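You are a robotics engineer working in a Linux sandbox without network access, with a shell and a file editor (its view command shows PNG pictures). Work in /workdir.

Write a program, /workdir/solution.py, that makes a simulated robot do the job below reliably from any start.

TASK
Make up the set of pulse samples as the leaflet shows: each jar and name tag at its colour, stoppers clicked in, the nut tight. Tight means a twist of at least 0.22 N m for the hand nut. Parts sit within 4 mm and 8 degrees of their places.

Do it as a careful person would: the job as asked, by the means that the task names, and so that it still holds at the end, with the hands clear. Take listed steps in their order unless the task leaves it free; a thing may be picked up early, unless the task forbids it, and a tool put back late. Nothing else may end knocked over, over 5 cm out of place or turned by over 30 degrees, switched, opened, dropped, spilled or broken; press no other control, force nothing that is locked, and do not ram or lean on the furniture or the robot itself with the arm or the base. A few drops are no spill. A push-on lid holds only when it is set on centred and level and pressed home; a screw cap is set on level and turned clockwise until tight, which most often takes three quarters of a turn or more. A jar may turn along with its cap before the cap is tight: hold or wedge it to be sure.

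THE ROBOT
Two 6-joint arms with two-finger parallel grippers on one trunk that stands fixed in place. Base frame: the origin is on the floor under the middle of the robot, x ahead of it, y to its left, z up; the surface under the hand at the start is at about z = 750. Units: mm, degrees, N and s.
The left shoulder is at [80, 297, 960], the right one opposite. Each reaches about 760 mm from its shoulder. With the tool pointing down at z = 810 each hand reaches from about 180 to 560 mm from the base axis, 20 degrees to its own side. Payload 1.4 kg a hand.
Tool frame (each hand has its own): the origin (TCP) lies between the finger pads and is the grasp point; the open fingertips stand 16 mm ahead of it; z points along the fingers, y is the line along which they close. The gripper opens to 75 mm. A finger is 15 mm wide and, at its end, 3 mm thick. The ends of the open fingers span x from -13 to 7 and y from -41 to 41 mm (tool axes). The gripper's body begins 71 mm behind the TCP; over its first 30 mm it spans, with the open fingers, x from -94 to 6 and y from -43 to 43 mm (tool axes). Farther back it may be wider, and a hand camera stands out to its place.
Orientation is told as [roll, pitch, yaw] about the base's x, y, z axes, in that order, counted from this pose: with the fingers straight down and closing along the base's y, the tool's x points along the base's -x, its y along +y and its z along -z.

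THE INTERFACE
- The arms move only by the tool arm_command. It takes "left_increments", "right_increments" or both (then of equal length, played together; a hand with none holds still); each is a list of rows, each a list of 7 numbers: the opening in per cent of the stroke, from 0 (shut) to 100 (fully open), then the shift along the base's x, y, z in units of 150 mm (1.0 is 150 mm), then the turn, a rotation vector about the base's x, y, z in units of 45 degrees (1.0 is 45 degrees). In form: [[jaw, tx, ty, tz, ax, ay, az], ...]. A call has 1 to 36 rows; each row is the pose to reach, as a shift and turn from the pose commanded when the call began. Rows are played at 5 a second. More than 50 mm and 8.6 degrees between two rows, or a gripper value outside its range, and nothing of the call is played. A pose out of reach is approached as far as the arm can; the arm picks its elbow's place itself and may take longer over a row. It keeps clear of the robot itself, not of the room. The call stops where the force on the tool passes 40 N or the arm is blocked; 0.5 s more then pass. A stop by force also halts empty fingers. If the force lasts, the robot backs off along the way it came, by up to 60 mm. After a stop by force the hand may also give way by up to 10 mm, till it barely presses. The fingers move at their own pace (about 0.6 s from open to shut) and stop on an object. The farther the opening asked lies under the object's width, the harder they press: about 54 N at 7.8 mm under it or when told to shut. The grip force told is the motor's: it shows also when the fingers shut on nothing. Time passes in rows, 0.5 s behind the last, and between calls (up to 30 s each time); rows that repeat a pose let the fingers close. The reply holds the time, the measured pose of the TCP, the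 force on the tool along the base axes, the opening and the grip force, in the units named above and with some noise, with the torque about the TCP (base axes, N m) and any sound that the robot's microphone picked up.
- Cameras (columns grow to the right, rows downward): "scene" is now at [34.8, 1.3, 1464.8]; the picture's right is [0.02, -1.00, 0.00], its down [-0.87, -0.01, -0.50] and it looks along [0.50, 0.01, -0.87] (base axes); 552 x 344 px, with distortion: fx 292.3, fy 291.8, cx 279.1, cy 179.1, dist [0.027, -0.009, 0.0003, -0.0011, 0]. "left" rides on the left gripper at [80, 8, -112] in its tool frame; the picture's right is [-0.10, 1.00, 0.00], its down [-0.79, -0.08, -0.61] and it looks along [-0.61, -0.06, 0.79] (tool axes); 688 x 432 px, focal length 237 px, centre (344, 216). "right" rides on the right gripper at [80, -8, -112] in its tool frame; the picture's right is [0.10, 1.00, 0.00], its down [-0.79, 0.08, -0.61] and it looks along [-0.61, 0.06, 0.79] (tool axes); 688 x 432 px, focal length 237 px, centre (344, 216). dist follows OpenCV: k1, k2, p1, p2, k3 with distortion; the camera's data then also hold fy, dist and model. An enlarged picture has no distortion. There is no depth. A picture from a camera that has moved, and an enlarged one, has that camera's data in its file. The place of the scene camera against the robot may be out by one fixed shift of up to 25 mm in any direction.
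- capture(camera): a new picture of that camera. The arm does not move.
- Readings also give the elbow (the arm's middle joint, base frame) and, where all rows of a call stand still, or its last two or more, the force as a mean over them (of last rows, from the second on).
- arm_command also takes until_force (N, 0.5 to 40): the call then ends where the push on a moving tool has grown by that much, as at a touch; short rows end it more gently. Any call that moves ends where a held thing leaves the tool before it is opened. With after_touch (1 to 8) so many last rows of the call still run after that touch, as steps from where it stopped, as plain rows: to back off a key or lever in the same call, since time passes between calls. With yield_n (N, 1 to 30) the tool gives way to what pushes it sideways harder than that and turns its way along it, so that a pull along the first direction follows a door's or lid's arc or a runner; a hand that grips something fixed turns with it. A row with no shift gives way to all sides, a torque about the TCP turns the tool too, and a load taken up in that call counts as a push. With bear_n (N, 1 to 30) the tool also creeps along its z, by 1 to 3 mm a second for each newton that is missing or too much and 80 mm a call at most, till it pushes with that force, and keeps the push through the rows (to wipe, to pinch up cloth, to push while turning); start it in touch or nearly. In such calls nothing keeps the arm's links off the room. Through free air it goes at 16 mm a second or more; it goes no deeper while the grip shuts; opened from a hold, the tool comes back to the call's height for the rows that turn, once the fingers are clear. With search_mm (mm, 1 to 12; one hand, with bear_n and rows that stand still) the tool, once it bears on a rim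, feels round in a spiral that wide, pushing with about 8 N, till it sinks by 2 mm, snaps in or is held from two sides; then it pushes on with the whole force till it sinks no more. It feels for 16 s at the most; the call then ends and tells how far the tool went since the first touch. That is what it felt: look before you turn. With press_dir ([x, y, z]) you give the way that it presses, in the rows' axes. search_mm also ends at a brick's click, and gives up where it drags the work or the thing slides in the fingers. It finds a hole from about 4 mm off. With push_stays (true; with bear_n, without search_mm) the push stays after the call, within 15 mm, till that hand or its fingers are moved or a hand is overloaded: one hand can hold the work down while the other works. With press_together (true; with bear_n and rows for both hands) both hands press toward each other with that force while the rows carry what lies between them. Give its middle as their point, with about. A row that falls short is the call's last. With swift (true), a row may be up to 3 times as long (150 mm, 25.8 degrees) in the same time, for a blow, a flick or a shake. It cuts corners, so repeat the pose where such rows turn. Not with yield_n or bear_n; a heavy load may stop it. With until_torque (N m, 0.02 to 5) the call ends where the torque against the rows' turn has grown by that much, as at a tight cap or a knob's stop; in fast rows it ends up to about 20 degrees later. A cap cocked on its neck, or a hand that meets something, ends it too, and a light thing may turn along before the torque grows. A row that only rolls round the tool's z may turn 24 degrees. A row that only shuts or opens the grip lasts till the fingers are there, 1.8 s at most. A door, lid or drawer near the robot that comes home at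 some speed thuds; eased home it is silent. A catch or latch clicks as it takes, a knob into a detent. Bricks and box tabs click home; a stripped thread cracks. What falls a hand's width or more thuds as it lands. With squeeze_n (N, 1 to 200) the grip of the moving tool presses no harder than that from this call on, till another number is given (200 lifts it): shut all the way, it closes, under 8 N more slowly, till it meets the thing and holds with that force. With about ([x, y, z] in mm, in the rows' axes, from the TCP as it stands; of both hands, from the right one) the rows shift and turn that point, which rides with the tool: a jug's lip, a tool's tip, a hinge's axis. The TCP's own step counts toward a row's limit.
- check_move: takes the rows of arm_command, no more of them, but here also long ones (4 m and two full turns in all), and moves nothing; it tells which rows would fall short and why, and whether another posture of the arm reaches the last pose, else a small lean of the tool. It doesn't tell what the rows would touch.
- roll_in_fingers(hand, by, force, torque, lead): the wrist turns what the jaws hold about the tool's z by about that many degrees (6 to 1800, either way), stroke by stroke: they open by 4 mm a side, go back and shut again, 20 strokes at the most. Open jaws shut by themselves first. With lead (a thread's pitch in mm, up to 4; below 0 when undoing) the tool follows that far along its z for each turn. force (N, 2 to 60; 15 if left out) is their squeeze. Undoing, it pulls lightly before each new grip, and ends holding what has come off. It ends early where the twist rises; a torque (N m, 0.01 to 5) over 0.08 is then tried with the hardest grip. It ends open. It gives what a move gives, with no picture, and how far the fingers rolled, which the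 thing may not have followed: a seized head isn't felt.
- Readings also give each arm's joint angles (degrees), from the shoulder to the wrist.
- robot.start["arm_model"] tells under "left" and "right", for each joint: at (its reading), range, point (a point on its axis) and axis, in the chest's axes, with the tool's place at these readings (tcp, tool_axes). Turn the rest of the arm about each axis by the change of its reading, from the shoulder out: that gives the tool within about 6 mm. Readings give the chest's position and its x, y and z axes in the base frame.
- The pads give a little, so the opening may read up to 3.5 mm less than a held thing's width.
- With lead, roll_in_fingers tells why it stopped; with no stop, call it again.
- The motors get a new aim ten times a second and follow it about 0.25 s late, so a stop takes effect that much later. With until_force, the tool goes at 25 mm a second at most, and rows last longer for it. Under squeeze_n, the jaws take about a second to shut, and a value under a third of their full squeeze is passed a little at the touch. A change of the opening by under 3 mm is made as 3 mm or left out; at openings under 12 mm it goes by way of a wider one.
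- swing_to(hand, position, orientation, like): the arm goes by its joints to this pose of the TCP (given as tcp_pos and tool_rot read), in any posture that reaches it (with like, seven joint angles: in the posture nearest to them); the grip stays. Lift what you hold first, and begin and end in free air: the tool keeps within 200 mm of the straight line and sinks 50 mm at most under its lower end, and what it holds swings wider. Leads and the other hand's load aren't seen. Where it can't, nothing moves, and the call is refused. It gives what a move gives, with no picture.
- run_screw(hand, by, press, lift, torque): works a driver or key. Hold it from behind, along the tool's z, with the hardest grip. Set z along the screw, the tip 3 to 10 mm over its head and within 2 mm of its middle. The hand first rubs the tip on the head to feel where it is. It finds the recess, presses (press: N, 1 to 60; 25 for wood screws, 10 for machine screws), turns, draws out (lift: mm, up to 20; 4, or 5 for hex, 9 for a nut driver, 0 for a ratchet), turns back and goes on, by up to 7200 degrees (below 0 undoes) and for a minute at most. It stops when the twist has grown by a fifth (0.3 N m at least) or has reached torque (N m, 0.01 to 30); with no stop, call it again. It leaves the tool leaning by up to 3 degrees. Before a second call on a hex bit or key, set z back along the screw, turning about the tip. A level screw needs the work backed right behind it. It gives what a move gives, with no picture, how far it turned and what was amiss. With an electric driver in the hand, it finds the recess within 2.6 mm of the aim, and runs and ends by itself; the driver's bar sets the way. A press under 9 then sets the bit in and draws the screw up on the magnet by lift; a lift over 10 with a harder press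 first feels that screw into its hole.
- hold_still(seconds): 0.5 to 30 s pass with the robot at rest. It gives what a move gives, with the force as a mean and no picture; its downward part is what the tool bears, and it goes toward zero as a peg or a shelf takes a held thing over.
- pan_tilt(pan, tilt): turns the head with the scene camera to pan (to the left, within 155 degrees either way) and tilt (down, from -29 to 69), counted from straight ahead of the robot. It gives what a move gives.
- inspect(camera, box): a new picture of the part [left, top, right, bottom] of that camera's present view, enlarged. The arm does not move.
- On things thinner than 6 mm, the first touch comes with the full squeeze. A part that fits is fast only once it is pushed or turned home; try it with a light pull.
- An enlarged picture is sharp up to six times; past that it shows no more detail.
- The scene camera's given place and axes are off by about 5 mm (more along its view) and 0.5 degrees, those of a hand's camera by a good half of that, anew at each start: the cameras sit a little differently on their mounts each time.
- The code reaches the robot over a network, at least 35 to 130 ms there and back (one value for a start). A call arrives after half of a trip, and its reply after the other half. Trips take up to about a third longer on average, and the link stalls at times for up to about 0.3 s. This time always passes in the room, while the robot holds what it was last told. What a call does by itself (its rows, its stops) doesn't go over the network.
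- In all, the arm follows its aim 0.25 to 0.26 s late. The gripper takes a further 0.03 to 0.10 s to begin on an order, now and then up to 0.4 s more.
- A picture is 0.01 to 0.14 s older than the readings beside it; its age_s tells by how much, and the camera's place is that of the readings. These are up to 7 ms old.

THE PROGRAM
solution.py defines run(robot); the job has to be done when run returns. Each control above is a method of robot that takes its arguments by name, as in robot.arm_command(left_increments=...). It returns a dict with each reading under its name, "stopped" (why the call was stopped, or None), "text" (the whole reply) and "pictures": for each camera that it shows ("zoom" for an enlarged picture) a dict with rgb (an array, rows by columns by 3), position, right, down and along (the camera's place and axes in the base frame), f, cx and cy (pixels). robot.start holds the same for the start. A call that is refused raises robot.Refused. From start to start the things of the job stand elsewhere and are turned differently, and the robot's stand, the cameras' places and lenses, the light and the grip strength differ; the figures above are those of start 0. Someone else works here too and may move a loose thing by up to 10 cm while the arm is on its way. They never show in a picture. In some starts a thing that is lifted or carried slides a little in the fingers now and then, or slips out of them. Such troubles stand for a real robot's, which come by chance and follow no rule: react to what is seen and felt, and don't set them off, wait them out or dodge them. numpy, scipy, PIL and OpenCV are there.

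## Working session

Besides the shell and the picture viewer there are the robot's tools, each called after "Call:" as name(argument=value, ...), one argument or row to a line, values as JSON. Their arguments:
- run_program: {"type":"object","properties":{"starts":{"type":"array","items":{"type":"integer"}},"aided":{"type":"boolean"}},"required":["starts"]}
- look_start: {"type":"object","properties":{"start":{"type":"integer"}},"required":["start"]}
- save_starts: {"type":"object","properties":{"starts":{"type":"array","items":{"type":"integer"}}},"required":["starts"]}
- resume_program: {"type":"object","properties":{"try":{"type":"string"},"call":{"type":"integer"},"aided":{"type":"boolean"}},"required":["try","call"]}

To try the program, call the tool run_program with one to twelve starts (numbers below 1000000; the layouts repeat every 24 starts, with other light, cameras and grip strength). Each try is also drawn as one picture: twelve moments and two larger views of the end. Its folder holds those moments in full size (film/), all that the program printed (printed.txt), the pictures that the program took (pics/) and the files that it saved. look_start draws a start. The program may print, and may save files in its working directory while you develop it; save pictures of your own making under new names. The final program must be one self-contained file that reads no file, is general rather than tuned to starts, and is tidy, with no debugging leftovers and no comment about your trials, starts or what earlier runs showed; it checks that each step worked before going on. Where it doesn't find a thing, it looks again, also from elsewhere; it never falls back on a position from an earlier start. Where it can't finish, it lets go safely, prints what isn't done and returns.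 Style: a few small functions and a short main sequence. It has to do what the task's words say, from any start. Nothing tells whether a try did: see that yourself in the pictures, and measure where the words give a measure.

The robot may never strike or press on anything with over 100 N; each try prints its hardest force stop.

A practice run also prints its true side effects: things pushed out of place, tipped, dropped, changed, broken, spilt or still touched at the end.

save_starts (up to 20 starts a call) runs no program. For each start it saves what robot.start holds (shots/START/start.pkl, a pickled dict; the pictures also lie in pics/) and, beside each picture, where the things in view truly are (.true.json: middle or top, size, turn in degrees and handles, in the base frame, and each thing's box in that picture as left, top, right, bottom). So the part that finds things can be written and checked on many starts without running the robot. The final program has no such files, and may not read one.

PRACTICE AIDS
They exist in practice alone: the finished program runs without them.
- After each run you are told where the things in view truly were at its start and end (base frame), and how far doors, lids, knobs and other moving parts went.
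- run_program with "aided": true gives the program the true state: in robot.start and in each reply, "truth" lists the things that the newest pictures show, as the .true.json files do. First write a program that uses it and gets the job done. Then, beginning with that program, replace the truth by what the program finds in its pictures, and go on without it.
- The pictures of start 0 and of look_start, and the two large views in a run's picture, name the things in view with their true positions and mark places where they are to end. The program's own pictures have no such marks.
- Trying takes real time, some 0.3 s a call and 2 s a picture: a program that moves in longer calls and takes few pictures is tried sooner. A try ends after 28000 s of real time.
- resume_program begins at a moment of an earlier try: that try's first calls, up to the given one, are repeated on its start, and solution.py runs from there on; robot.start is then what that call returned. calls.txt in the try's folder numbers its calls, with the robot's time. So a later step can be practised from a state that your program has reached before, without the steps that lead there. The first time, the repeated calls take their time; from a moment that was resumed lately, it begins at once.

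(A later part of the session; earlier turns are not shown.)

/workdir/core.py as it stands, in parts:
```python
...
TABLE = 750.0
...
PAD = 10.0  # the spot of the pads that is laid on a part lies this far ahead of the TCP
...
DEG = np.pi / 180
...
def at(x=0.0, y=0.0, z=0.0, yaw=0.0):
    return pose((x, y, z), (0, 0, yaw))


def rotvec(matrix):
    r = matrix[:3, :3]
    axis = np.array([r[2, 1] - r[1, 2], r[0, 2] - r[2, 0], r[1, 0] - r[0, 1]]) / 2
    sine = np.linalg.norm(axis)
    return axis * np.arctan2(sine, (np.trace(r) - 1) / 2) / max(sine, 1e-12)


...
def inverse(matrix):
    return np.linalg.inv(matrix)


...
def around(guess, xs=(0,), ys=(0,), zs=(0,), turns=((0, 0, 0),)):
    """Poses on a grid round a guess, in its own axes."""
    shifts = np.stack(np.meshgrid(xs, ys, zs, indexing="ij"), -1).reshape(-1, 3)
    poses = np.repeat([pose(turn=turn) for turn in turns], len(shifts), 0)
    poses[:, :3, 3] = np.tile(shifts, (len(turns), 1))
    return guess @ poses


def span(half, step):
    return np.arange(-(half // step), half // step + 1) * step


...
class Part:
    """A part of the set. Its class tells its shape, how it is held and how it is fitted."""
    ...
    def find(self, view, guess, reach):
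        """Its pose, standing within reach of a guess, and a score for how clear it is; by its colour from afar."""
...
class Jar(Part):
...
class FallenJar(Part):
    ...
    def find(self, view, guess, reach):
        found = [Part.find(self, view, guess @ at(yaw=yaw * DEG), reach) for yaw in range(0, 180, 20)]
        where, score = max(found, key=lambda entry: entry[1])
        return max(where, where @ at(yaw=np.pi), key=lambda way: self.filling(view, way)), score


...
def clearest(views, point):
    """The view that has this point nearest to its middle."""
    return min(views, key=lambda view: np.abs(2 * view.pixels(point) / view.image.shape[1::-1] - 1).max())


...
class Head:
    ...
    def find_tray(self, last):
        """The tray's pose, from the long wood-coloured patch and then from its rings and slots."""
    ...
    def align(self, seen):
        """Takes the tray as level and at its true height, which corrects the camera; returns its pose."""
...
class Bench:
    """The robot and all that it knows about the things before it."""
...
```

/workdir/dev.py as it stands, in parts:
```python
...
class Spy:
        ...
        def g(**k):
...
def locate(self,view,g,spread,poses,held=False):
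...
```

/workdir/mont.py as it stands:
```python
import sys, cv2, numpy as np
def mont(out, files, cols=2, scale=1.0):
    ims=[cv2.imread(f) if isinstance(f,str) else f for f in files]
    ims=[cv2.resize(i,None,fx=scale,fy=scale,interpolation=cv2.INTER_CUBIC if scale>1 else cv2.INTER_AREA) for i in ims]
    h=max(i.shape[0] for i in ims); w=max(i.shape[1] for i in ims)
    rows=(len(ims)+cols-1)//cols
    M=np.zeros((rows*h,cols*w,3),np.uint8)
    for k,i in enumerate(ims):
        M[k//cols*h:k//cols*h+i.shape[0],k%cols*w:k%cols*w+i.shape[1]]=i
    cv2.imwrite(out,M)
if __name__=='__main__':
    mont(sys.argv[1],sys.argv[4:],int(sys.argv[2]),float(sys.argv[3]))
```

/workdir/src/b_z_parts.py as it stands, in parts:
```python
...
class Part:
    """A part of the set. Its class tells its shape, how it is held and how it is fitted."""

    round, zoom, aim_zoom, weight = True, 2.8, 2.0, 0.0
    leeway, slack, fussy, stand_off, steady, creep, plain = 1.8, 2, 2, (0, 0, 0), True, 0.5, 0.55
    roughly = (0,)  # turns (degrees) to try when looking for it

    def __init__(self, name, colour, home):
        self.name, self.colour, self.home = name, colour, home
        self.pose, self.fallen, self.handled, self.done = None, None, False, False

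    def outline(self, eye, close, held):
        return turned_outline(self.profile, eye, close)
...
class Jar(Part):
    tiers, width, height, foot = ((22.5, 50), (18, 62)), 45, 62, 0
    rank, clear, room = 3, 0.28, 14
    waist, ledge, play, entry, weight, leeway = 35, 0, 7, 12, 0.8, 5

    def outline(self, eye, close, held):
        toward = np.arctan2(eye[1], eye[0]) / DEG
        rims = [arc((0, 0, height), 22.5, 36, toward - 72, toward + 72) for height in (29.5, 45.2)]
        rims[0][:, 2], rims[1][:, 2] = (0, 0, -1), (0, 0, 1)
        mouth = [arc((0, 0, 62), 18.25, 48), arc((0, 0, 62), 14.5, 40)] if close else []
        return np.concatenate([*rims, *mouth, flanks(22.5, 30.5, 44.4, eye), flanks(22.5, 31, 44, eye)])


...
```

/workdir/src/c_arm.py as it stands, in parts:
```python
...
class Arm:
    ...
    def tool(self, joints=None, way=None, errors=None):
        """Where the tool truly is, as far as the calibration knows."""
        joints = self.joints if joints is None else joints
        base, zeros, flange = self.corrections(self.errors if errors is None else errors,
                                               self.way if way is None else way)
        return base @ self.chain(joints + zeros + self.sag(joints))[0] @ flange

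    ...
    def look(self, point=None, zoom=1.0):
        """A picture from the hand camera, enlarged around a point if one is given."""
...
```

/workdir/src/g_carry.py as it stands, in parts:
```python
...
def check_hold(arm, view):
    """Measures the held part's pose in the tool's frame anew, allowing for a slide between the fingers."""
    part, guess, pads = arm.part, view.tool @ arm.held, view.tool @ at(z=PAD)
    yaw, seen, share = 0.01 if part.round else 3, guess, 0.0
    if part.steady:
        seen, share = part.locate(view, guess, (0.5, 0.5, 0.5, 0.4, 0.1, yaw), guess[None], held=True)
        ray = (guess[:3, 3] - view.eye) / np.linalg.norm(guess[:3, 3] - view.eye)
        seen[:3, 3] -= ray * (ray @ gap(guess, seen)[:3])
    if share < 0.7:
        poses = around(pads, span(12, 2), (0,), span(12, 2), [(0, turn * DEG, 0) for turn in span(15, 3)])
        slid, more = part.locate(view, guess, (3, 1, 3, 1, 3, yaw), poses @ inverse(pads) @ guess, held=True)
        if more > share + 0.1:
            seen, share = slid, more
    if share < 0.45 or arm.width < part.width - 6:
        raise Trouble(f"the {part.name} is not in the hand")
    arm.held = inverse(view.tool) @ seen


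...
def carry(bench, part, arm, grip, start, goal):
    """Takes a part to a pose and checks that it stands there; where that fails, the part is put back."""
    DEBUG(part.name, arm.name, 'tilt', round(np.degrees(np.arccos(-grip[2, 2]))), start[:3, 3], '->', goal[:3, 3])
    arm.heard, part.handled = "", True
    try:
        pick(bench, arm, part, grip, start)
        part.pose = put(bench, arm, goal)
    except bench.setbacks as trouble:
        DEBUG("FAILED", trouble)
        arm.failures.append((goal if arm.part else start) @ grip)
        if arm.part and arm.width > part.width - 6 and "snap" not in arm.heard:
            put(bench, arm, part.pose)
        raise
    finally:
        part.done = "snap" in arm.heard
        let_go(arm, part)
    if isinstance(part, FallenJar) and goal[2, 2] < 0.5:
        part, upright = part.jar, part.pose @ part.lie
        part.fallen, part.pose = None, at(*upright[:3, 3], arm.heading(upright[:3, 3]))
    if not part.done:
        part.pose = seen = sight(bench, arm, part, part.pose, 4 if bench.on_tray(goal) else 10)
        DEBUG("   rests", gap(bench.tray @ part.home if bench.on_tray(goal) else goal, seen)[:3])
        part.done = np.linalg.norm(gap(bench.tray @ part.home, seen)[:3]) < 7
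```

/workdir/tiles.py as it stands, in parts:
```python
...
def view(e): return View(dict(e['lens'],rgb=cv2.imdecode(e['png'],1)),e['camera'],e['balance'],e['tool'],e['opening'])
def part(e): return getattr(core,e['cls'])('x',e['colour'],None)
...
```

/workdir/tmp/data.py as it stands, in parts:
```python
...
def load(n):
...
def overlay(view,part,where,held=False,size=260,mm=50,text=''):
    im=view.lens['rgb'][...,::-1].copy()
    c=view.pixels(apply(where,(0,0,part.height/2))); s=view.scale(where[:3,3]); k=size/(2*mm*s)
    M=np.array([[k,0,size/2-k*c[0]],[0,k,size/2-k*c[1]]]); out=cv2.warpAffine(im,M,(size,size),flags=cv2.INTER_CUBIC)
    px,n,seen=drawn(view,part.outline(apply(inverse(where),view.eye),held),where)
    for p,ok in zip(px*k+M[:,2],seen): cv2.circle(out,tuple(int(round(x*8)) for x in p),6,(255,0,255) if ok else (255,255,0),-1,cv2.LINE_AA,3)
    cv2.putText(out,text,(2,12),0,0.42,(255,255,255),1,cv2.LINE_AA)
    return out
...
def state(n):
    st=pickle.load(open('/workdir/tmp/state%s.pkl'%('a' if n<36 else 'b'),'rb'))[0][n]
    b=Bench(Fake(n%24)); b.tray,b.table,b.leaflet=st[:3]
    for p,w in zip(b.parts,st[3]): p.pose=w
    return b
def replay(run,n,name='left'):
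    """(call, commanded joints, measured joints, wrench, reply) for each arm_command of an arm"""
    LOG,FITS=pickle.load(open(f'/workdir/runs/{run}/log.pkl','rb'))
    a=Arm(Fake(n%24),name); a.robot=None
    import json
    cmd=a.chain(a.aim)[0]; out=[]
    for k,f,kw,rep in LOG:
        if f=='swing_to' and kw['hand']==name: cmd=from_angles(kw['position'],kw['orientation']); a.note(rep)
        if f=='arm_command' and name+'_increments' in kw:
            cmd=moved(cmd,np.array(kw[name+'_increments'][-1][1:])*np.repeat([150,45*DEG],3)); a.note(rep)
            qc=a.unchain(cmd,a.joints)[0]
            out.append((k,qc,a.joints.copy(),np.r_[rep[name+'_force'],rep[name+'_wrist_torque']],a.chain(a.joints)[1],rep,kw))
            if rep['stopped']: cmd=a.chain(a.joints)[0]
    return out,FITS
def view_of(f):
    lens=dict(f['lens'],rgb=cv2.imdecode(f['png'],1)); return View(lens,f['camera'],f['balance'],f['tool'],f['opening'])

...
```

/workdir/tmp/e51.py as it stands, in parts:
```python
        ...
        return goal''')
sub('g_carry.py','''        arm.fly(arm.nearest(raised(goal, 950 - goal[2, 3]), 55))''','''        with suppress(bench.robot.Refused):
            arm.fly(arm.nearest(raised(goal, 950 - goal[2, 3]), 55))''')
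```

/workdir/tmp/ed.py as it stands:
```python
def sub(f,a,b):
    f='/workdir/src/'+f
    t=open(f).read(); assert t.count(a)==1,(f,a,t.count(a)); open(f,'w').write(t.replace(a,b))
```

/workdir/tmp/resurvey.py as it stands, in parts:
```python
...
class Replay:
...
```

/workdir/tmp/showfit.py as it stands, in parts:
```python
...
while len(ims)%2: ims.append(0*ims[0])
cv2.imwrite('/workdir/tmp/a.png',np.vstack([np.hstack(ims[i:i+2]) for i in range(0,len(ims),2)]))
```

```bash
cd /workdir; cat src/c_arm.py; cat tmp/resurvey.py dev.py
```

```text
# ---------------------------------------------------------------- an arm

class Arm:
    """One arm: its chain of joints, the errors of that chain, and moves that allow for the joints' friction."""

    JOINTS = [0, 1, 3, 4, 5, 6]
    # How far off each may be: base shift and turn, joint zeros, tool shift and turn, and the joints' play.
    DOUBT = np.r_[25, 25, 10, np.radians([0.6, 1.2, 0.1, 3, 1, 1, 3, 3, 3]), 1, 1, 1,
                  np.radians([0.3, 0.3, 0.3] + [0.04] * 6)]
    PLAY = np.radians([0.14, 0.04, 0.03, 0.06, 0.07, 0.09])
    SAG = np.radians([0, 0.37, 0, 0.72, 0, 0])  # how far each link droops when it is held out level
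    STIFFNESS = np.array([80, 80, 80, 10, 10, 10]) * 1e3  # N mm / rad
    WRIST = np.array([0, 0, 0, 1, 1, 1])

    def __init__(self, robot, name):
        self.robot, self.name, self.side = robot, name, 1 if name == "left" else -1
        model = robot.start["arm_model"][name]
        chest = frame(robot.start["chest axes"], robot.start["chest position"])
        self.zero = np.radians(model["at"])[self.JOINTS]
        self.limits = np.radians(np.add(model["range"], [3, -3]))[self.JOINTS]
        self.points = apply(chest, model["point"])[self.JOINTS]
        axes = np.array(model["axis"])[self.JOINTS] @ chest[:3, :3].T
        self.axes = axes / np.linalg.norm(axes, axis=1)[:, None]
        self.home = chest @ frame(model["tool_axes"], model["tcp"])
        self.read_mount = inverse(self.home) @ camera_pose(robot.start["pictures"][name])
        self.mount = self.read_mount
        self.errors, self.sightings = np.zeros(len(self.DOUBT)), []
        self.friction = np.radians([[0.45, 1.2, 1.0, 0.75, 0.65, 0.65], [0.45, 1.5, 1.2, 0.7, 0.65, 0.65]])
        self.way, self.jaw, self.parked, self.balance = np.zeros(6), 100.0, False, 0.0
        self.part, self.held = None, np.eye(4)  # the part in the hand, and its pose in the tool's frame
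        self.heard, self.failures = "", []  # the sounds of this carry; the tool's poses at which a step has failed
        self.note(robot.start)
        self.aim = self.joints

    def chain(self, joints):
        """The pose that the robot reads at these joint angles, and its Jacobian."""
        link, axes, points = np.eye(4), [], []
        for axis, point, angle in zip(self.axes, self.points, joints - self.zero):
            axes.append(link[:3, :3] @ axis)
            points.append(apply(link, point))
            step = pose(turn=axis * angle)
            step[:3, 3] = point - step[:3, :3] @ point
            link = link @ step
        link = link @ self.home
        return link, np.r_[np.cross(axes, link[:3, 3] - np.array(points)).T, np.transpose(axes)]

    def corrections(self, errors, way):
        shoulder = pose(self.points[0])
        return (shoulder @ pose(errors[:3], errors[3:6]) @ inverse(shoulder),
                errors[6:12] - (self.PLAY + errors[18:]) * way, pose(errors[12:15], errors[15:18]))

    def sag(self, joints):
        return self.SAG * np.sin(np.cumsum(joints) - joints[0])

    def tool(self, joints=None, way=None, errors=None):
        """Where the tool truly is, as far as the calibration knows."""
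        joints = self.joints if joints is None else joints
        base, zeros, flange = self.corrections(self.errors if errors is None else errors,
                                               self.way if way is None else way)
        return base @ self.chain(joints + zeros + self.sag(joints))[0] @ flange

    def solve(self, goal, joints=None):
        """The joint readings that bring the tool truly to a pose, and how far they fall short (mm)."""
        base, zeros, flange = self.corrections(self.errors, self.way)
        if joints is None:
            joints = np.r_[-self.side * self.heading(goal[:3, 3]), np.radians([45, 65, 55, 90, 0])]
        goal, weight = inverse(base) @ goal @ inverse(flange), np.repeat([1, 200], 3)
        for _ in range(25):
            now, jacobian = self.chain(joints + zeros + self.sag(joints))
            error, jacobian = gap(now, goal) * weight, jacobian * weight[:, None]
            if np.abs(error).max() < 0.005:
                break
            step = np.linalg.solve(jacobian.T @ jacobian + 4 * np.eye(6), jacobian.T @ error)
            joints = np.clip(joints + step / max(1, np.abs(step).max() / 0.5), *self.limits.T)
        return joints, np.abs(error).max()

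    def nearest(self, goal, bend=30):
        """This pose, drawn toward the shoulder or else tilted outward, till the arm reaches it with its elbow bent."""
        ray = goal[:2, 3] - self.points[0, :2]
        x, y = ray / np.linalg.norm(ray)
        steps = [(-k * x, -k * y, 0, 0, 0, 0) for k in range(0, max(int(np.linalg.norm(ray)) - 260, 1), 8)]
        for step in np.array(steps + [(0, 0, 0, k * y, -k * x, 0) for k in np.radians(range(4, 45, 4))]):
            joints, short = self.solve(moved(goal, step))
            if short < 0.1 and joints[2] > bend * DEG:
                return moved(goal, step)
        return goal

    def heading(self, point):
        return np.arctan2(point[1] - self.points[0, 1], point[0] - self.points[0, 0])

    def note(self, reply):
        """Takes in the readings of a reply."""
        joints = np.radians(reply[self.name + "_joint angles"])[self.JOINTS]
        read, jacobian = self.chain(joints)
        self.joints = joints + np.linalg.pinv(jacobian[:3]) @ (reply[self.name + "_tcp_pos"] - read[:3, 3])
        self.width = reply[self.name + "_width"]
        self.heard += str(reply.get("heard") or "")

    def play(self, commands, jaws=None, **options):
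        """Plays commanded joint angles, one row each, and returns the last reply.

        The straighter the elbow, the slower it has to move for the tool to stay where it is read.
        """
        rows, last = [], self.aim
        for joints, jaw in zip(commands, jaws or [self.jaw] * len(commands)):
            step = gap(self.chain(last)[0], self.chain(joints)[0])
            count = int(max(np.linalg.norm(step[:3]) / 44, np.linalg.norm(step[3:]) / (8.2 * DEG),
                            abs(joints[2] - last[2]) / (joints[2] * last[2]) * 12)) + 1
            rows += [(last + (joints - last) * (k + 1) / count, jaw) for k in range(count)]
            last = joints
        self.parked = False
        for first in range(0, len(rows), 36):
            start, units = self.chain(self.aim)[0], np.repeat([150, 45 * DEG], 3)
            steps = [[float(jaw), *(gap(start, self.chain(joints)[0]) / units).tolist()]
                     for joints, jaw in rows[first:first + 36]]
            reply = self.robot.arm_command(**{self.name + "_increments": steps}, **options)
            self.note(reply)
            self.aim, self.jaw = rows[first:first + 36][-1]
            if reply["stopped"] or "out of reach" in reply["text"]:
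                self.swing(self.tool(), self.joints)
                if "until_torque" not in options:
                    raise Trouble(f"a move of the {self.name} arm fell short: {reply['stopped'] or 'out of reach'}")
                break
        return reply

    def shifts(self, joints):
        """How the turn of each joint shifts the part in the hand, or else the tool."""
        tool, jacobian = self.chain(joints)
        return jacobian[:3] + np.cross(jacobian[3:].T, tool[:3, :3] @ self.held[:3, 3]).T

    def bearing(self, joints, push=0.0):
        """The command at which the arm rests at these joint angles, carries its load and pushes down (N)."""
        load = self.part.weight if self.part else 0.0
        return (joints + (self.friction[0] - self.friction[1]) / 2 * (1 - self.WRIST)
                + self.shifts(joints)[2] * (load - push) / self.STIFFNESS)

    def follow(self, path, hold=4, free=True, **options):
        """Leads the joints along a path, each commanded ahead by what its friction will take."""
        commands, last, push = [], self.joints, np.zeros(6)
        for joints in path:
            push = np.clip(push + (joints - last) / (0.08 * DEG), -1, 1)
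            self.way = np.clip(self.way + (joints - last) / self.PLAY, -1, 1)
            commands.append(self.bearing(joints) + push * self.friction.mean(0))
            last = joints
        before = self.joints
        reply = self.play(commands + commands[-1:] * hold, **options)
        if free and hold >= 3 and not reply["stopped"]:
            short = np.clip((last - self.joints) * push, -0.6 * DEG, 0.6 * DEG) * (np.abs(last - before) > 0.4 * DEG)
            self.friction = np.maximum(self.friction + 0.2 * short * [push == 1, push == -1], 0.1 * DEG)
        return reply

    def route(self, goals, pace):
        """Joint angles along straight lines through the goals, easing in and out of each."""
        path, start, joints = [], self.tool(), self.joints
        for goal in goals:
            step = gap(start, goal)
            turn = np.abs(self.solve(goal, joints)[0] - joints).max()
            count = int(max(np.linalg.norm(step[:3]), 5 * max(turn, np.linalg.norm(step[3:])) / DEG) / pace) + 1
            for share in np.arange(1, count + 1) / count:
                eased = 0.5 * share + 0.25 * (1 - np.cos(np.pi * share))
                joints, short = self.solve(moved(start, step * eased), joints)
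                path.append(joints)
            path += [joints] * (2 if goal is not goals[-1] else 0)
            if short > 8:
                raise Trouble(f"the {self.name} arm cannot reach {goal[:3, 3].round()}")
            start = goal
        return path

    def move(self, *goals, pace=25.0, **options):
        """Takes the tool through these poses, by about pace mm a row."""
        return self.follow(self.route(goals, pace), **options)

    def rock(self, command, strength=2.0, rows=18):
        """Rocks the wrist round a command, less and less, which frees it of its friction."""
        wave = np.sign(np.sin((np.arange(rows)[:, None] + [0, 0, 0, 0.5, 1.5, 0.5]) * np.pi / 2))
        size = np.linspace(strength, 0.5, rows)[:, None] * self.friction.mean(0) * self.WRIST
        self.way = self.way * (1 - self.WRIST)
        self.play([*(command + wave * size), command])

    def dip(self, joints):
        """The turn of the shoulder that lowers the tool by a millimetre, and the shift that this gives."""
        shift = self.shifts(joints)[:, 1]
        return np.eye(6)[1] / -shift[2], shift / -shift[2]

    def sink(self, depth):
        """Lowers the tool by the shoulder alone, which keeps it on a known path."""
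        turn = self.dip(self.joints)[0]
        command = self.bearing(self.joints + turn * depth) + np.sign(turn) * self.friction.mean(0)
        step = (command - self.aim) * (1 - self.WRIST)
        self.play([self.aim + step * min(k / 7, 1) for k in range(2, 11)])

    def over(self, goal):
        """How far the held part, or else the tool, is over a pose."""
        return (self.tool() @ self.held)[2, 3] - goal[2, 3]

    def miss(self, goal):
        """The shift (x, y) and turn by which the shoulder alone would miss a pose with the held part or the tool."""
        error = gap(self.tool() @ self.held, goal)
        return np.r_[(error[:3] + self.dip(self.joints)[1] * error[2])[:2], error[5]]

    def nudge(self, miss):
        """The turns of the wrist that make up for a miss, with that of the shoulder that keeps the height."""
        shifts, (turn, slope) = self.shifts(self.joints)[:, 3:], self.dip(self.joints)
        effect = np.r_[(shifts + np.outer(slope, shifts[2]))[:2], self.chain(self.joints)[1][5:, 3:]]
        step = np.linalg.solve(effect, miss)
        return np.r_[0, 0, 0, step] + turn * (shifts[2] @ step)

    def trim(self, goal, within, angle=3.0):
        """Turns the wrist till the miss of a pose is small."""
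        command = self.bearing(self.joints)
        for k in range(4):
            miss = self.miss(goal)
            DEBUG(f'      trim {k} {miss[:2]} {self.over(goal):.1f} {miss[2]/DEG:.2f}')
            if np.linalg.norm(miss[:2]) < within and abs(miss[2]) < angle * DEG:
                break
            command = command + self.nudge(miss) * self.WRIST * (0.8 if k else 1)
            self.rock(command)

    def descend(self, goal, within):
        """Sinks to the height of a pose, asking for more each time that friction leaves it short."""
        extra = 0.0
        for _ in range(3):
            if self.over(goal) > within and extra < 5:
                self.sink(self.over(goal) + extra)
                extra += 0.7 * self.over(goal)
                DEBUG(f'      descend {self.over(goal):.1f}')

    def press(self, force):
        """Pushes straight down with a force (N) on what the hand bears on, and eases off again."""
        self.play([self.bearing(self.joints, force * share) for share in (0.25, 0.5, 0.75, 1, 1, 1, 1, 0.5, 0.1)])

    def open_to(self, width, **options):
        """Sets the fingers to an opening (mm) while the arm stays where it is."""
        return self.play([self.bearing(self.joints)] * 4, [np.clip(width / 0.75, 0, 100)] * 4, **options)

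    def swing(self, goal, like=None):
        """A quick move through free air, after which the commanded pose is known again."""
        joints = self.solve(goal, like)[0]
        command = self.chain(joints)[0]
        self.note(self.robot.swing_to(hand=self.name, position=command[:3, 3].tolist(),
                                      orientation=to_angles(command).tolist(),
                                      like=np.insert(joints / DEG, 2, 0).tolist()))
        self.aim, self.parked = joints, False

    def fly(self, goal):
        """Swings to a pose; where the robot finds no way there, by way of the air before the shoulder."""
        try:
            self.swing(goal)
        except self.robot.Refused:
            self.swing(pointing((330, 300 * self.side, 980), 0, 0))
            self.swing(goal)

    def park(self):
        """Takes the hand up and out to its side, clear of the work and of the scene camera's view."""
        if not self.parked:
            here = self.tool()
            if here[2, 3] < 910:
                self.move(self.nearest(raised(here, 920 - here[2, 3]), 50), hold=0)
            self.fly(pointing((60, 500 * self.side, 990), 85 * DEG * self.side, 0))
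            self.parked = True

    def look(self, point=None, zoom=1.0):
        """A picture from the hand camera, enlarged around a point if one is given."""
        if point is None:
            picture = self.robot.capture(camera=self.name)["pictures"][self.name]
            self.balance = balance_of(picture)
        else:
            picture = enlarge(self.robot, self.name, apply(inverse(self.tool() @ self.mount), point), zoom)
        read, jacobian = self.chain(self.joints)
        shown = camera_pose(picture) @ inverse(self.read_mount)
        self.joints = self.joints + np.linalg.solve(jacobian, gap(read, shown))
        return View(picture, self.tool() @ self.mount, self.balance, self.tool(), self.width)

    def find_fingers(self):
        """Learns where the camera sits from its picture of the open fingers; True if they were clear."""
        view = self.look(apply(self.tool(), (0, 0, -10)), 2.6)
        bare = View(view.lens, self.read_mount)
        guess = np.eye(4)
        for reaches in ((26, 18, 12), (8, 5, 3, 3)):
            guess, share, _ = fit(bare, finger_outline(), guess, (6, 6, 6, 0.2, 0.2, 0.2), reaches)
        if share > 0.6:
            self.mount = inverse(guess) @ self.read_mount
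        return share > 0.6

    def learn(self, camera):
        """Fits the arm's errors anew, with one more true pose of its camera."""
        self.sightings.append((self.joints, self.way, camera))

        def misfit(errors):
            gaps = [gap(self.tool(joints, way, errors) @ self.mount, seen) for joints, way, seen in self.sightings]
            return np.r_[(gaps / np.repeat([0.7, 0.17 * DEG], 3)).ravel(), errors / self.DOUBT]

        self.errors = least_squares(misfit, self.errors, x_scale=self.DOUBT, max_nfev=8).x


def calibrate(arm, tray):
    """Looks at the tray from a range of postures and learns the arm's errors from it."""
    # The tool's place before the tray's middle (x, y to the arm's side, z), its heading, tilt and lean.
    stands = ((-110, 140, 170, 0, 0, 0), (-60, 200, 135, -35, 5, 12), (-110, 30, 130, 0, 20, -15),
              (-20, 40, 150, -35, 25, 0), (-150, 190, 120, 10, -8, -12), (-10, 170, 125, -50, 12, -10),
              (-70, -20, 125, 20, 22, 12), (-70, 120, 115, 25, 10, 0))
    fingers, arm.sightings = False, []
    for x, y, z, heading, tilt, lean in stands:
        place = apply(tray, (x, y * arm.side, z))
        goal = pointing(place, heading * DEG * arm.side, tilt * DEG) @ pose(turn=(lean * DEG * arm.side, 0, 0))
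        if arm.solve(goal)[1] > 0.1:
            continue
        if not fingers:
            arm.fly(goal)
            arm.open_to(75)
            fingers = arm.find_fingers()
            arm.jaw = 0
        arm.move(goal, hold=5)
        view = arm.look()
        guess = swivel(view, TRAY, tray, 9 if not arm.sightings else 3)
        seen, share, count = fit(view, TRAY, guess, (30, 30, 30, 6, 6, 6), (8, 6, 4, 3, 2, 2))
        if share > 0.55 and count > 200:
            arm.learn(tray @ inverse(seen) @ view.camera)
    arm.park()
    if not fingers or len(arm.sightings) < 4:
        raise Trouble(f"the {arm.name} hand camera cannot make out its fingers and the tray")


"""resurvey.py run: replays the first survey on a run's saved pictures."""
import sys,glob,json,pickle,cv2,numpy as np
sys.path.insert(0,'/workdir')
import core
from core import *
np.set_printoptions(precision=1,suppress=True,linewidth=200)
def pic(f):
    j=json.load(open(f[:-4]+'.json')); j['rgb']=cv2.imread(f)[...,::-1].copy(); return j
class Replay:
    Refused=KeyError
    def __init__(s,run,first=3):
        d=f'/workdir/runs/{run}/pics/'
        s.start=pickle.load(open(f"/workdir/shots/{int(run.split('start')[1])%24}/start.pkl",'rb'))
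        s.start['pictures']['scene']=pic(d+'000_scene.png')
        s.files=[f for f in sorted(glob.glob(d+'*.png')) if int(f.split('/')[-1][:3])>=first]
    def capture(s,camera): return {'pictures':{'scene':pic(s.files.pop(0))}}
    def inspect(s,camera,box): return {'pictures':{'zoom':pic(s.files.pop(0))}}
def surveyed(run):
    b=Bench(Replay(run))
    for a in b.arms: a.parked=True
    b.survey(); return b
if __name__=='__main__':
    b=surveyed(sys.argv[1])
"""Dev harness: logs replies and draws every fit."""
import os,sys,pickle,time,cv2,numpy as np
import core
from core import *
from mont import mont
np.set_printoptions(precision=2,suppress=True,linewidth=200)
_f=[None]
def DEBUG(*a):
    if _f[0] is None: _f[0]=open('log.txt','w')
    print(*a,file=_f[0],flush=True)
core.DEBUG=DEBUG
LOG=[]; SHOTS=[]; FITS=[]; N=[0]
class Spy:
    def __init__(s,r): s.r=r; s.start=r.start; s.Refused=r.Refused; s.truth=None
    def __getattr__(s,n):
        f=getattr(s.r,n)
        def g(**k):
            N[0]+=1
            rep=f(**k)
            LOG.append((N[0],n,k,{a:b for a,b in rep.items() if a not in('pictures','truth')}))
            if rep.get('truth'): s.truth=rep['truth']
            t=rep.get('text','')
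            snd=[l for l in t.splitlines() if 'sound' in l.lower() or 'heard' in l.lower()]
            if rep.get('stopped') or snd: DEBUG(f'   [{N[0]}] {n} stopped={rep.get("stopped")} {snd}')
            return rep
        return g
def overlay(v,p,w,held,text,size=300):
    mm={'Jar':44,'Stopper':28,'Nut':28,'Tag':34,'Bar':110,'Post':22}.get(type(p).__name__,30)
    im=v.lens['rgb'][...,::-1]
    c=v.pixels(apply(w,(0,0,p.height/2))); s=v.scale(w[:3,3]); k=size/(2*mm*s)
    M=np.array([[k,0,size/2-k*c[0]],[0,k,size/2-k*c[1]]]); o=cv2.warpAffine(im,M,(size,size),flags=cv2.INTER_CUBIC)
    o=np.clip(o*(220/max(np.percentile(o,99),60)),0,255).astype(np.uint8)
    px,n,seen=drawn(v,p.outline(apply(inverse(w),v.eye),True,held),w)
    for q,ok in zip(px*k+M[:,2],seen):
        if ok and np.abs(q).max()<2000: cv2.circle(o,tuple(int(round(x*8)) for x in q),5,(255,0,255),-1,cv2.LINE_AA,3)
    cv2.putText(o,text,(2,12),0,0.42,(0,255,255),1,cv2.LINE_AA); return o
_locate=Part.locate
def locate(self,view,g,spread,poses,held=False):
    w,s=_locate(self,view,g,spread,poses,held)
    d=inverse(g)@w
    DEBUG(f'   [{N[0]}] {"held" if held else "see"} {self.name}: {s:.2f} d{d[:3,3]} r{rotvec(d)/DEG}')
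    SHOTS.append(overlay(view,self,w,held,f'{N[0]} {s:.2f} {d[:3,3].round(1)}'))
    lens={a:b for a,b in view.lens.items() if a!='rgb'}
    FITS.append(dict(n=N[0],cls=type(self).__name__,colour=self.colour,lens=lens,png=cv2.imencode('.png',view.lens['rgb'])[1],camera=view.camera,tool=view.tool,opening=view.opening,
                     balance=(view.image-log_colour(view.lens)).mean((0,1)),guess=g,where=w,held=held,score=s,spread=spread))
    return w,s
Part.locate=locate
def finish(bench=None):
    for i in range(0,len(SHOTS),24): mont(f'fits{i//24}.png',SHOTS[i:i+24],6,1)
    pickle.dump((LOG,FITS),open('log.pkl','wb'))
def guarded(job):
    def run(robot):
        robot=Spy(robot); t=time.time()
        try: job(robot)
        finally: finish(); print(f'real {time.time()-t:.0f}s calls {N[0]}')
    return run

def checkpoint(b, **extra):
    """Pickles the bench at the present call."""
    r=b.robot; holders=[b,b.head,*b.arms]
    for h in holders: h.robot=None
    start=dict(r.start); start.pop('truth',None)
    start['pictures']={k:{**v,'rgb':np.broadcast_to(np.uint8(0),v['rgb'].shape[:2])[...,None][:,:,:0]} for k,v in start['pictures'].items()}
    os.makedirs('ck',exist_ok=True); pickle.dump((b,start,extra),open(f'ck/{N[0]}.pkl','wb'))
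    for h in holders: h.robot=r
def restore(robot, path):
    b,start,extra=pickle.load(open(path,'rb'))
    N[0]=int(os.path.basename(path).split('.')[0]); robot.start=start
    for h in [b,b.head,*b.arms]: h.robot=robot
    return b,extra

_persist=core.persist
def persist(bench,step,*a):
    r=_persist(bench,step,*a); checkpoint(bench); DEBUG(f'CHECKPOINT {N[0]} t={LOG[-1][3].get("time")}'); return r
core.persist=persist
def last_look(robot,bench=None):
    robot.inspect(camera='scene',box=[170,110,382,242])
@guarded
def full(robot):
    core.run(robot); last_look(robot)
def resumed(path):
    @guarded
    def run(robot):
        b,_=restore(robot,path)
        try: core.assemble(b)
        except Trouble as e: print('gave up',e)
        for a in b.arms: a.park()
        last_look(robot)
    return run

def topple(b,part,turn=55,yaw=0,height=22):
    """Practice: drops a part tilted, so that it ends on its side."""
    arm,grip,start,_=plan(b,part)
    pick(b,arm,part,grip,start)
    t=arm.tool(); spot=free_spot(b,min(start[0,3],470),start[1,3])
    if distances(b.solids(part),start[None,:3,3]*[1,1,0]).min()>60: spot=start
    h=arm.heading(spot[:3,3])+yaw*DEG
    tilt=np.arccos(-t[2,2])
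    up=pointing(spot[:3,3]+(0,0,part.waist+height),h,tilt)
    travel(b,arm,up)
    arm.move(pointing(spot[:3,3]+(0,0,part.waist+height),h,tilt+turn*DEG*(1 if tilt<18*DEG else -1)),pace=15)
    arm.part,arm.held=None,np.eye(4); arm.open_to(75); arm.move(raised(arm.tool(),90),pace=15); arm.jaw=0
    part.pose=None
def lay(names,upto=1):
    @guarded
    def run(robot):
        b=Bench(robot); core.persist(b,prepare)
        for k,n in enumerate(names):
            p=[p for p in b.parts if p.name.startswith(n)][0]
            try: topple(b,p,yaw=(0,30,-30)[k%3])
            except Trouble as e: DEBUG('topple',e)
            b.survey()
        checkpoint(b); DEBUG('LAID',N[0])
        try:
            for parts in (b.jars,b.stoppers,b.tags)[:upto]:
                todo=[p for p in parts if any(p.name.startswith(n) for n in names)] if upto==1 else parts
                while not all(p.done for p in todo): core.persist(b,fit_next,todo)
        except Trouble as e: print('gave up',e)
        for a in b.arms: a.park()
        last_look(robot)
    return run

def only(pick_parts,tight=False):
    """Practice: fits only some of the parts."""
    @guarded
    def run(robot):
        b=Bench(robot); core.persist(b,prepare)
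        try:
            for parts in pick_parts(b):
                while not all(p.done for p in parts): core.persist(b,fit_next,parts)
            if tight: core.persist(b,tighten)
        except Trouble as e: print('gave up',e)
        for a in b.arms: a.park()
    return run
```

```bash
cd /workdir; cat > tmp/slide.py <<'EOF'
import sys; sys.path.insert(0,'/workdir'); sys.path.insert(0,'/workdir/tmp')
from data import *
import dev, time
Part.locate=dev._locate
def check(part,view,guess,zs,spread):
    pads=view.tool@at(z=PAD); yaw=0.01 if part.round else 3
    poses=around(pads,span(12,2),(0,),zs,[(0,t*DEG,0) for t in span(15,3)])
    return part.locate(view,guess,(*spread,yaw),poses@inverse(pads)@guess,held=True)
ims=[]
for run,n in (('052_start269',164),('052_start270',247)):
    LOG,F=pickle.load(open(f'/workdir/runs/{run}/log.pkl','rb'))
    fs=[f for f in F if f['n']==n]
    f=fs[0]; view=view_of(f); part=Jar('j',f['colour'],at())
    print(run,n,f['opening'],[round(g['score'],2) for g in fs])
    for zs,sp in ((span(12,2),(3,1,3,1,3)),(span(16,2)+6,(3,1,8,1,3)),(span(18,2)+6,(4,1,10,1,4))):
        t=time.time(); w,s=check(part,view,f['guess'],zs,sp); d=inverse(f['guess'])@w
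        print(sp,round(s,2),d[:3,3],rotvec(d)/DEG,time.time()-t)
        ims.append(dev.overlay(view,part,w,True,f'{s:.2f} {d[:3,3].round(1)}',400))
cv2.imwrite('/workdir/tmp/a.png',np.vstack([np.hstack(ims[:3]),np.hstack(ims[3:])]))
EOF
python3 tmp/slide.py
```

```text
052_start269 164 34.8 [np.float64(0.33), np.float64(0.54)]
(3, 1, 3, 1, 3) 0.54 [ -2.21  -0.75 -15.11] [-0.52 -2.36 -0.  ] 0.13001489639282227
(3, 1, 8, 1, 3) 0.83 [ -2.37  -0.42 -19.42] [-0.6   0.77  0.  ] 0.13814830780029297
(4, 1, 10, 1, 4) 0.83 [ -2.45  -0.38 -19.4 ] [-0.55  0.83  0.  ] 0.14300537109375
052_start270 247 36.0 [np.float64(0.4), np.float64(0.82)]
(3, 1, 3, 1, 3) 0.82 [  2.04   0.   -16.39] [-0.24 -0.62 -0.  ] 0.12681865692138672
(3, 1, 8, 1, 3) 0.84 [  2.07   0.05 -16.42] [-0.18 -0.62  0.  ] 0.13770461082458496
(4, 1, 10, 1, 4) 0.83 [  2.07   0.05 -16.42] [-0.18 -0.62  0.  ] 0.13698458671569824
```

View /workdir/tmp/a.png

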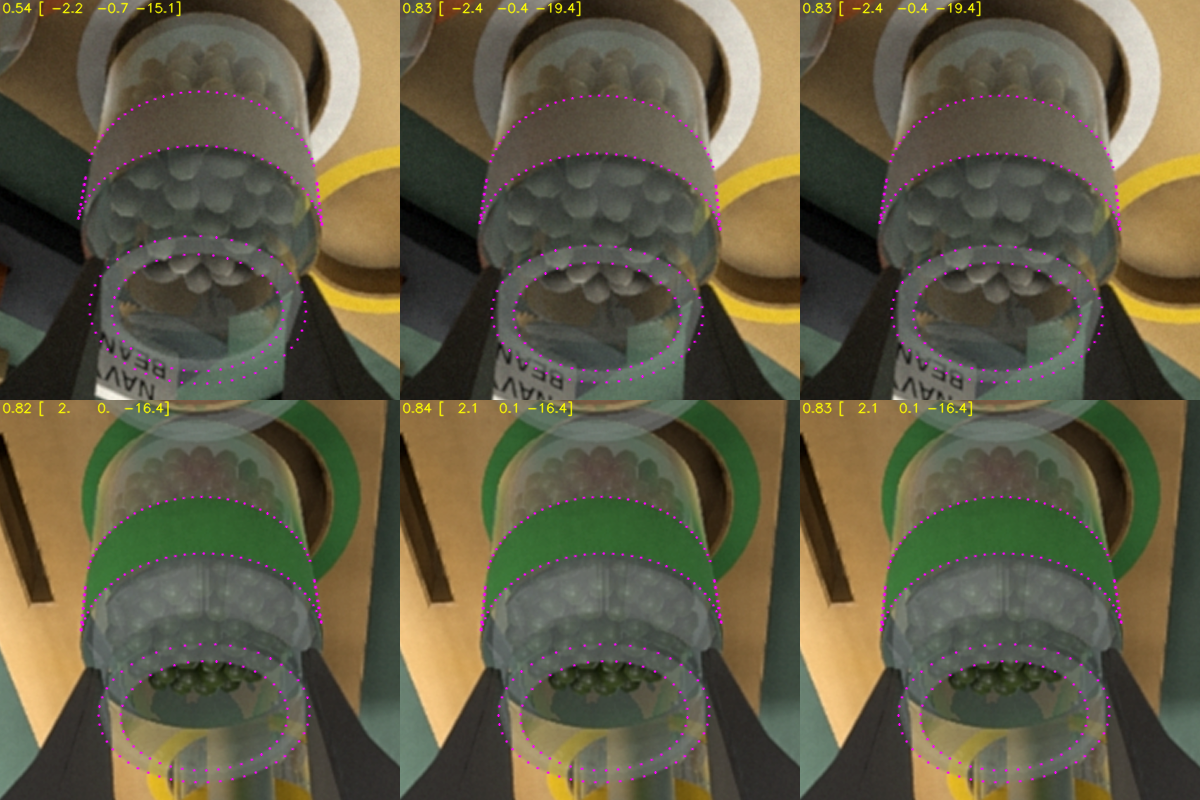

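```bash
cd /workdir; cat > tmp/slide2.py <<'EOF'
import sys; sys.path.insert(0,'/workdir'); sys.path.insert(0,'/workdir/tmp')
from data import *
import dev, time
Part.locate=dev._locate
def check(part,view,guess,slide):
    pads=view.tool@at(z=PAD); yaw=0.01 if part.round else 3
    poses=around(pads,span(12,2),(0,),np.arange(-12,slide+1,2),[(0,t*DEG,0) for t in span(15,3)])
    return part.locate(view,guess,(3,1,slide/4,1,3,yaw),poses@inverse(pads)@guess,held=True)
for d in sorted(glob.glob('/workdir/runs/05[12]_start*'))+sorted(glob.glob('/workdir/runs/04[6-9]_start*')):
    try: LOG,F=pickle.load(open(d+'/log.pkl','rb'))
    except Exception: continue
    for f in F:
        if f['cls']=='Jar' and f['held'] and f['spread'][0]==3:
            view=view_of(f); part=Jar('j',f['colour'],at())
            w,s=check(part,view,f['guess'],24); d1=inverse(f['guess'])@f['where']; d2=inverse(f['guess'])@w
            print(d[-12:],f['n'],f['colour'],f['opening'],round(f['score'],2),d1[:3,3],'|',round(s,2),d2[:3,3],rotvec(d2)/DEG)
EOF
python3 tmp/slide2.py
```

```text
051_start243 143 white 43.8 0.88 [-0.84 -0.28 -3.7 ] | 0.88 [-0.84 -0.28 -3.71] [-0.5   1.95  0.  ]
051_start243 159 green 43.8 0.87 [ 0.49 -0.16  1.37] | 0.87 [ 0.5  -0.17  1.36] [-0.26  0.15  0.  ]
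052_start265 154 green 43.9 0.89 [ 0.61  0.28 -1.54] | 0.89 [ 0.61  0.28 -1.54] [ 0.23 -2.79  0.  ]
052_start269 164 white 34.8 0.54 [ -2.2   -0.74 -15.12] | 0.83 [ -2.43  -0.39 -19.39] [-0.57  0.8   0.  ]
052_start269 201 white 44.1 0.91 [1.63 0.21 0.74] | 0.91 [1.63 0.2  0.74] [ 0.1  -0.49  0.  ]
052_start269 211 white 44.1 0.95 [-5.24  0.26  0.51] | 0.95 [-5.24  0.26  0.51] [ 0.35  6.91 -0.  ]
052_start269 221 white 44.1 0.9 [-5.64  0.46  0.47] | 0.9 [-5.59  0.38  0.46] [0.48 7.47 0.  ]
052_start269 232 white 44.1 0.44 [-2.51  0.52 -4.79] | 0.43 [-2.5   0.52 -4.82] [ 0.88 -1.27  0.  ]
052_start269 234 white 44.1 0.16 [-1.01  0.21  6.76] | 0.23 [ 3.25  0.66 -0.74] [ 0.9  10.39  0.  ]
052_start270 201 yellow 43.7 0.86 [ 0.92 -0.05 -2.66] | 0.86 [ 0.9  -0.04 -2.66] [-0.35 -0.88  0.  ]
052_start270 247 green 36.0 0.82 [  2.04   0.   -16.39] | 0.83 [  2.05   0.06 -16.41] [-0.18 -0.61  0.  ]
052_start274 91 white 44.0 0.82 [0.98 0.2  0.68] | 0.82 [0.98 0.2  0.68] [ 0.   -0.02 -0.  ]
052_start274 181 yellow 44.0 0.85 [2.41 0.3  1.23] | 0.76 [2.27 0.41 1.3 ] [ 0.31  0.07 -0.  ]
052_start275 159 yellow 44.3 0.9 [1.29 0.06 1.  ] | 0.89 [1.28 0.06 1.01] [-0.22 -0.19 -0.  ]
049_start200 120 orange 43.7 0.87 [0.34 0.19 1.38] | 0.85 [0.39 0.19 1.36] [ 0.1  -0.27 -0.  ]
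049_start200 160 yellow 44.0 0.9 [0.88 0.1  1.45] | 0.85 [0.88 0.07 1.46] [-0.09 -0.23 -0.  ]
049_start206 88 white 42.6 0.81 [ -4.68  -1.66 -14.48] | 0.79 [ -4.65  -1.68 -14.51] [-1.66  6.97  0.  ]
049_start213 178 black 43.9 0.84 [1.48 0.35 0.74] | 0.84 [1.48 0.35 0.74] [ 0.06  0.29 -0.  ]
049_start213 196 yellow 44.1 0.81 [1.01 0.22 0.94] | 0.8 [1.   0.22 0.95] [-0.2  -0.16 -0.  ]
```

```bash
cd /workdir/tmp; python3 - <<'EOF'
from ed import sub
sub('g_carry.py',"""        poses = around(pads, span(12, 2), (0,), span(12, 2), [(0, turn * DEG, 0) for turn in span(15, 3)])
        slid, more = part.locate(view, guess, (3, 1, 3, 1, 3, yaw), poses @ inverse(pads) @ guess, held=True)
""","""        turns = [(0, turn * DEG, 0) for turn in span(15, 3)]
        poses = around(pads, span(12, 2), (0,), range(-12, part.slide + 1, 2), turns) @ inverse(pads) @ guess
        slid, more = part.locate(view, guess, (3, 1, part.slide / 4, 1, 3, yaw), poses, held=True)
""")
sub('g_carry.py',"if share < 0.45 or arm.width < part.width - 6:","if share < 0.45 or not arm.loaded():")
sub('g_carry.py',"""if arm.part and arm.width > part.width - 6 and "snap" not in arm.heard:""","""if arm.loaded() and "snap" not in arm.heard:""")
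sub('c_arm.py','''    def heading(self, point):''','''    def loaded(self):
        """Whether the fingers are still kept apart by the part that they took, be it only by its neck."""
        return self.part is not None and self.width > 0.6 * self.part.width

    def heading(self, point):''')
sub('b_z_parts.py',"""    round, zoom, aim_zoom, weight = True, 2.8, 2.0, 0.0
""","""    round, zoom, aim_zoom, weight, slide = True, 2.8, 2.0, 0.0, 12
""")
sub('b_z_parts.py',"""    waist, ledge, play, entry, weight, leeway = 35, 0, 7, 12, 0.8, 5
""","""    waist, ledge, play, entry, weight, leeway, slide = 35, 0, 7, 12, 0.8, 5, 24
""")
EOF
cd ..; ./build.sh; for r in 052_start270 052_start269 052_start265 050_start243; do echo $r; ls runs/$r/pics/*_scene.png | xargs -n1 basename | tr '\n' ' '; echo; done; cat tmp/ck.py
```

```text
052_start270
000_scene.png 003_scene.png 005_scene.png 065_scene.png 067_scene.png 175_scene.png 177_scene.png 192_scene.png 194_scene.png 289_scene.png 291_scene.png 312_scene.png 314_scene.png 335_scene.png 337_scene.png 358_scene.png 360_scene.png 381_scene.png 383_scene.png 
052_start269
000_scene.png 003_scene.png 005_scene.png 065_scene.png 067_scene.png 083_scene.png 085_scene.png 196_scene.png 198_scene.png 275_scene.png 277_scene.png 420_scene.png 422_scene.png 451_scene.png 453_scene.png 482_scene.png 484_scene.png 505_scene.png 507_scene.png 528_scene.png 530_scene.png 
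052_start265
000_scene.png 003_scene.png 005_scene.png 063_scene.png 065_scene.png 081_scene.png 083_scene.png 545_scene.png 547_scene.png 561_scene.png 563_scene.png 
050_start243
000_scene.png 003_scene.png 005_scene.png 065_scene.png 067_scene.png 171_scene.png 173_scene.png 237_scene.png 239_scene.png 246_scene.png 248_scene.png 261_scene.png 263_scene.png 276_scene.png 278_scene.png 291_scene.png 293_scene.png 
import sys,pickle,glob,json,cv2,numpy as np,__main__
sys.path.insert(0,'/workdir')
import core
from core import *
class Refused(Exception): pass
__main__.Refused=Refused
def cks(run): return sorted(glob.glob(f'/workdir/runs/{run}/ck/*.pkl'),key=lambda f:int(f.split('/')[-1][:-4]))
def ck(run,n=None): return pickle.load(open(cks(run)[0] if n is None else f'/workdir/runs/{run}/ck/{n}.pkl','rb'))[0]
```

```bash
cd /workdir; cat > tmp/homes.py <<'EOF'
import sys; sys.path.insert(0,'/workdir'); sys.path.insert(0,'/workdir/tmp')
from resurvey import *
core.DEBUG=lambda *a: None
def views_at(b,run,first):
    b.head.robot=Replay(run,first)
    seen=b.head.find_tray(b.tray)
    b.tray=b.head.align(seen) if b.tray is None else seen
    wide=b.head.look()
    return [b.head.look(np.array([x,y,TABLE]),2.6) for x in (320,600) for y in (430,0,-430)]
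if __name__=='__main__':
  for run,firsts in (('052_start270',(3,175,192,289)),('052_start269',(3,196,275,420,528)),('052_start265',(3,545)),('050_start243',(3,171,237)),('052_start266',(3,)),('052_start268',(3,)),('052_start271',(3,)),('052_start273',(3,))):
    b=Bench(Replay(run))
    for first in firsts:
        views=views_at(b,run,first)
        out=[]
        for p in b.parts:
            g=b.tray@p.home; w,s=p.find(clearest(views,g[:3,3]),g,6)
            out.append(f'{s:.2f}'+('*' if s>p.clear else ' '))
        print(run[-3:],first,'J',*out[:6],'S',*out[6:12],'T',*out[12:18],'B',*out[18:])
EOF
python3 tmp/homes.py
```

```text
270 3 J 0.03  0.16  0.10  0.21  0.18  0.18  S 0.03  0.02  0.02  0.01  0.26  0.02  T 0.10  0.25  0.17  0.26  0.26  0.22  B 0.03  0.09 
270 175 J 0.05  0.68* 0.08  0.25  0.38* 0.64* S 0.04  0.37  0.02  0.01  0.41  0.25  T 0.09  0.26  0.16  0.26  0.17  0.28  B 0.05  0.09 
270 192 J 0.06  0.68* 0.08  0.25  0.38* 0.64* S 0.04  0.38  0.03  0.01  0.40  0.25  T 0.09  0.26  0.17  0.26  0.16  0.27  B 0.03  0.10 
270 289 J 0.41* 0.68* 0.45* 0.65* 0.38* 0.64* S 0.41  0.38  0.50  0.29  0.41  0.26  T 0.14  0.26  0.20  0.27  0.17  0.27  B 0.03  0.11 
269 3 J 0.01  0.13  0.09  0.14  0.15  0.18  S 0.04  0.04  0.04  0.05  0.28  0.01  T 0.02  0.24  0.08  0.26  0.27  0.23  B 0.05  0.08 
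269 196 J 0.01  0.11  0.07  0.16  0.44* 0.64* S 0.04  0.03  0.04  0.04  0.21  0.20  T 0.01  0.24  0.08  0.24  0.18  0.27  B 0.06  0.09 
269 275 J 0.02  0.17  0.07  0.13  0.30* 0.64* S 0.03  0.04  0.04  0.05  0.38  0.21  T 0.03  0.23  0.08  0.26  0.16  0.27  B 0.07  0.07 
269 420 J 0.27  0.17  0.27  0.64* 0.33* 0.66* S 0.59* 0.04  0.48  0.25  0.40  0.19  T 0.05  0.25  0.12  0.28  0.18  0.28  B 0.05  0.12 
269 528 J 0.30* 0.17  0.26  0.64* 0.34* 0.66* S 0.60* 0.03  0.50  0.24  0.41  0.20  T 0.05  0.26  0.13  0.27  0.18  0.28  B 0.05  0.12 
265 3 J 0.01  0.12  0.05  0.23  0.22  0.19  S 0.06  0.05  0.03  0.04  0.26  0.02  T 0.02  0.21  0.07  0.26  0.25  0.25  B 0.05  0.03 
265 545 J 0.36* 0.61* 0.35* 0.64* 0.28* 0.66* S 0.86* 0.85* 0.84* 0.92* 0.84* 0.93* T 0.25  0.56* 0.35  0.79* 0.59* 0.28  B 0.05  0.02 
243 3 J 0.02  0.09  0.07  0.25  0.18  0.15  S 0.03  0.02  0.03  0.03  0.26  0.01  T 0.04  0.23  0.09  0.25  0.27  0.23  B 0.04  0.19 
243 171 J 0.03  0.65* 0.06  0.26  0.40* 0.65* S 0.03  0.44  0.03  0.02  0.53  0.33  T 0.04  0.28  0.11  0.25  0.20  0.27  B 0.06  0.17 
243 237 J 0.37* 0.64* 0.05  0.66* 0.36* 0.64* S 0.54  0.43  0.02  0.33  0.52  0.32  T 0.05  0.28  0.10  0.26  0.20  0.27  B 0.06  0.18 
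266 3 J 0.04  0.12  0.08  0.20  0.15  0.19  S 0.03  0.03  0.02  0.02  0.24  0.04  T 0.06  0.23  0.12  0.26  0.28  0.27  B 0.03  0.08 
268 3 J 0.05  0.15  0.10  0.18  0.14  0.17  S 0.01  0.02  0.02  0.01  0.20  0.01  T 0.14  0.23  0.19  0.26  0.25  0.26  B 0.03  0.27 
271 3 J 0.01  0.08  0.08  0.16  0.09  0.19  S 0.07  0.02  0.02  0.02  0.20  0.03  T 0.02  0.20  0.06  0.25  0.26  0.21  B 0.06  0.24 
273 3 J 0.03  0.12  0.04  0.17  0.16  0.22  S 0.04  0.03  0.02  0.02  0.22  0.02  T 0.04  0.25  0.07  0.25  0.26  0.23  B 0.05  0.08 
```

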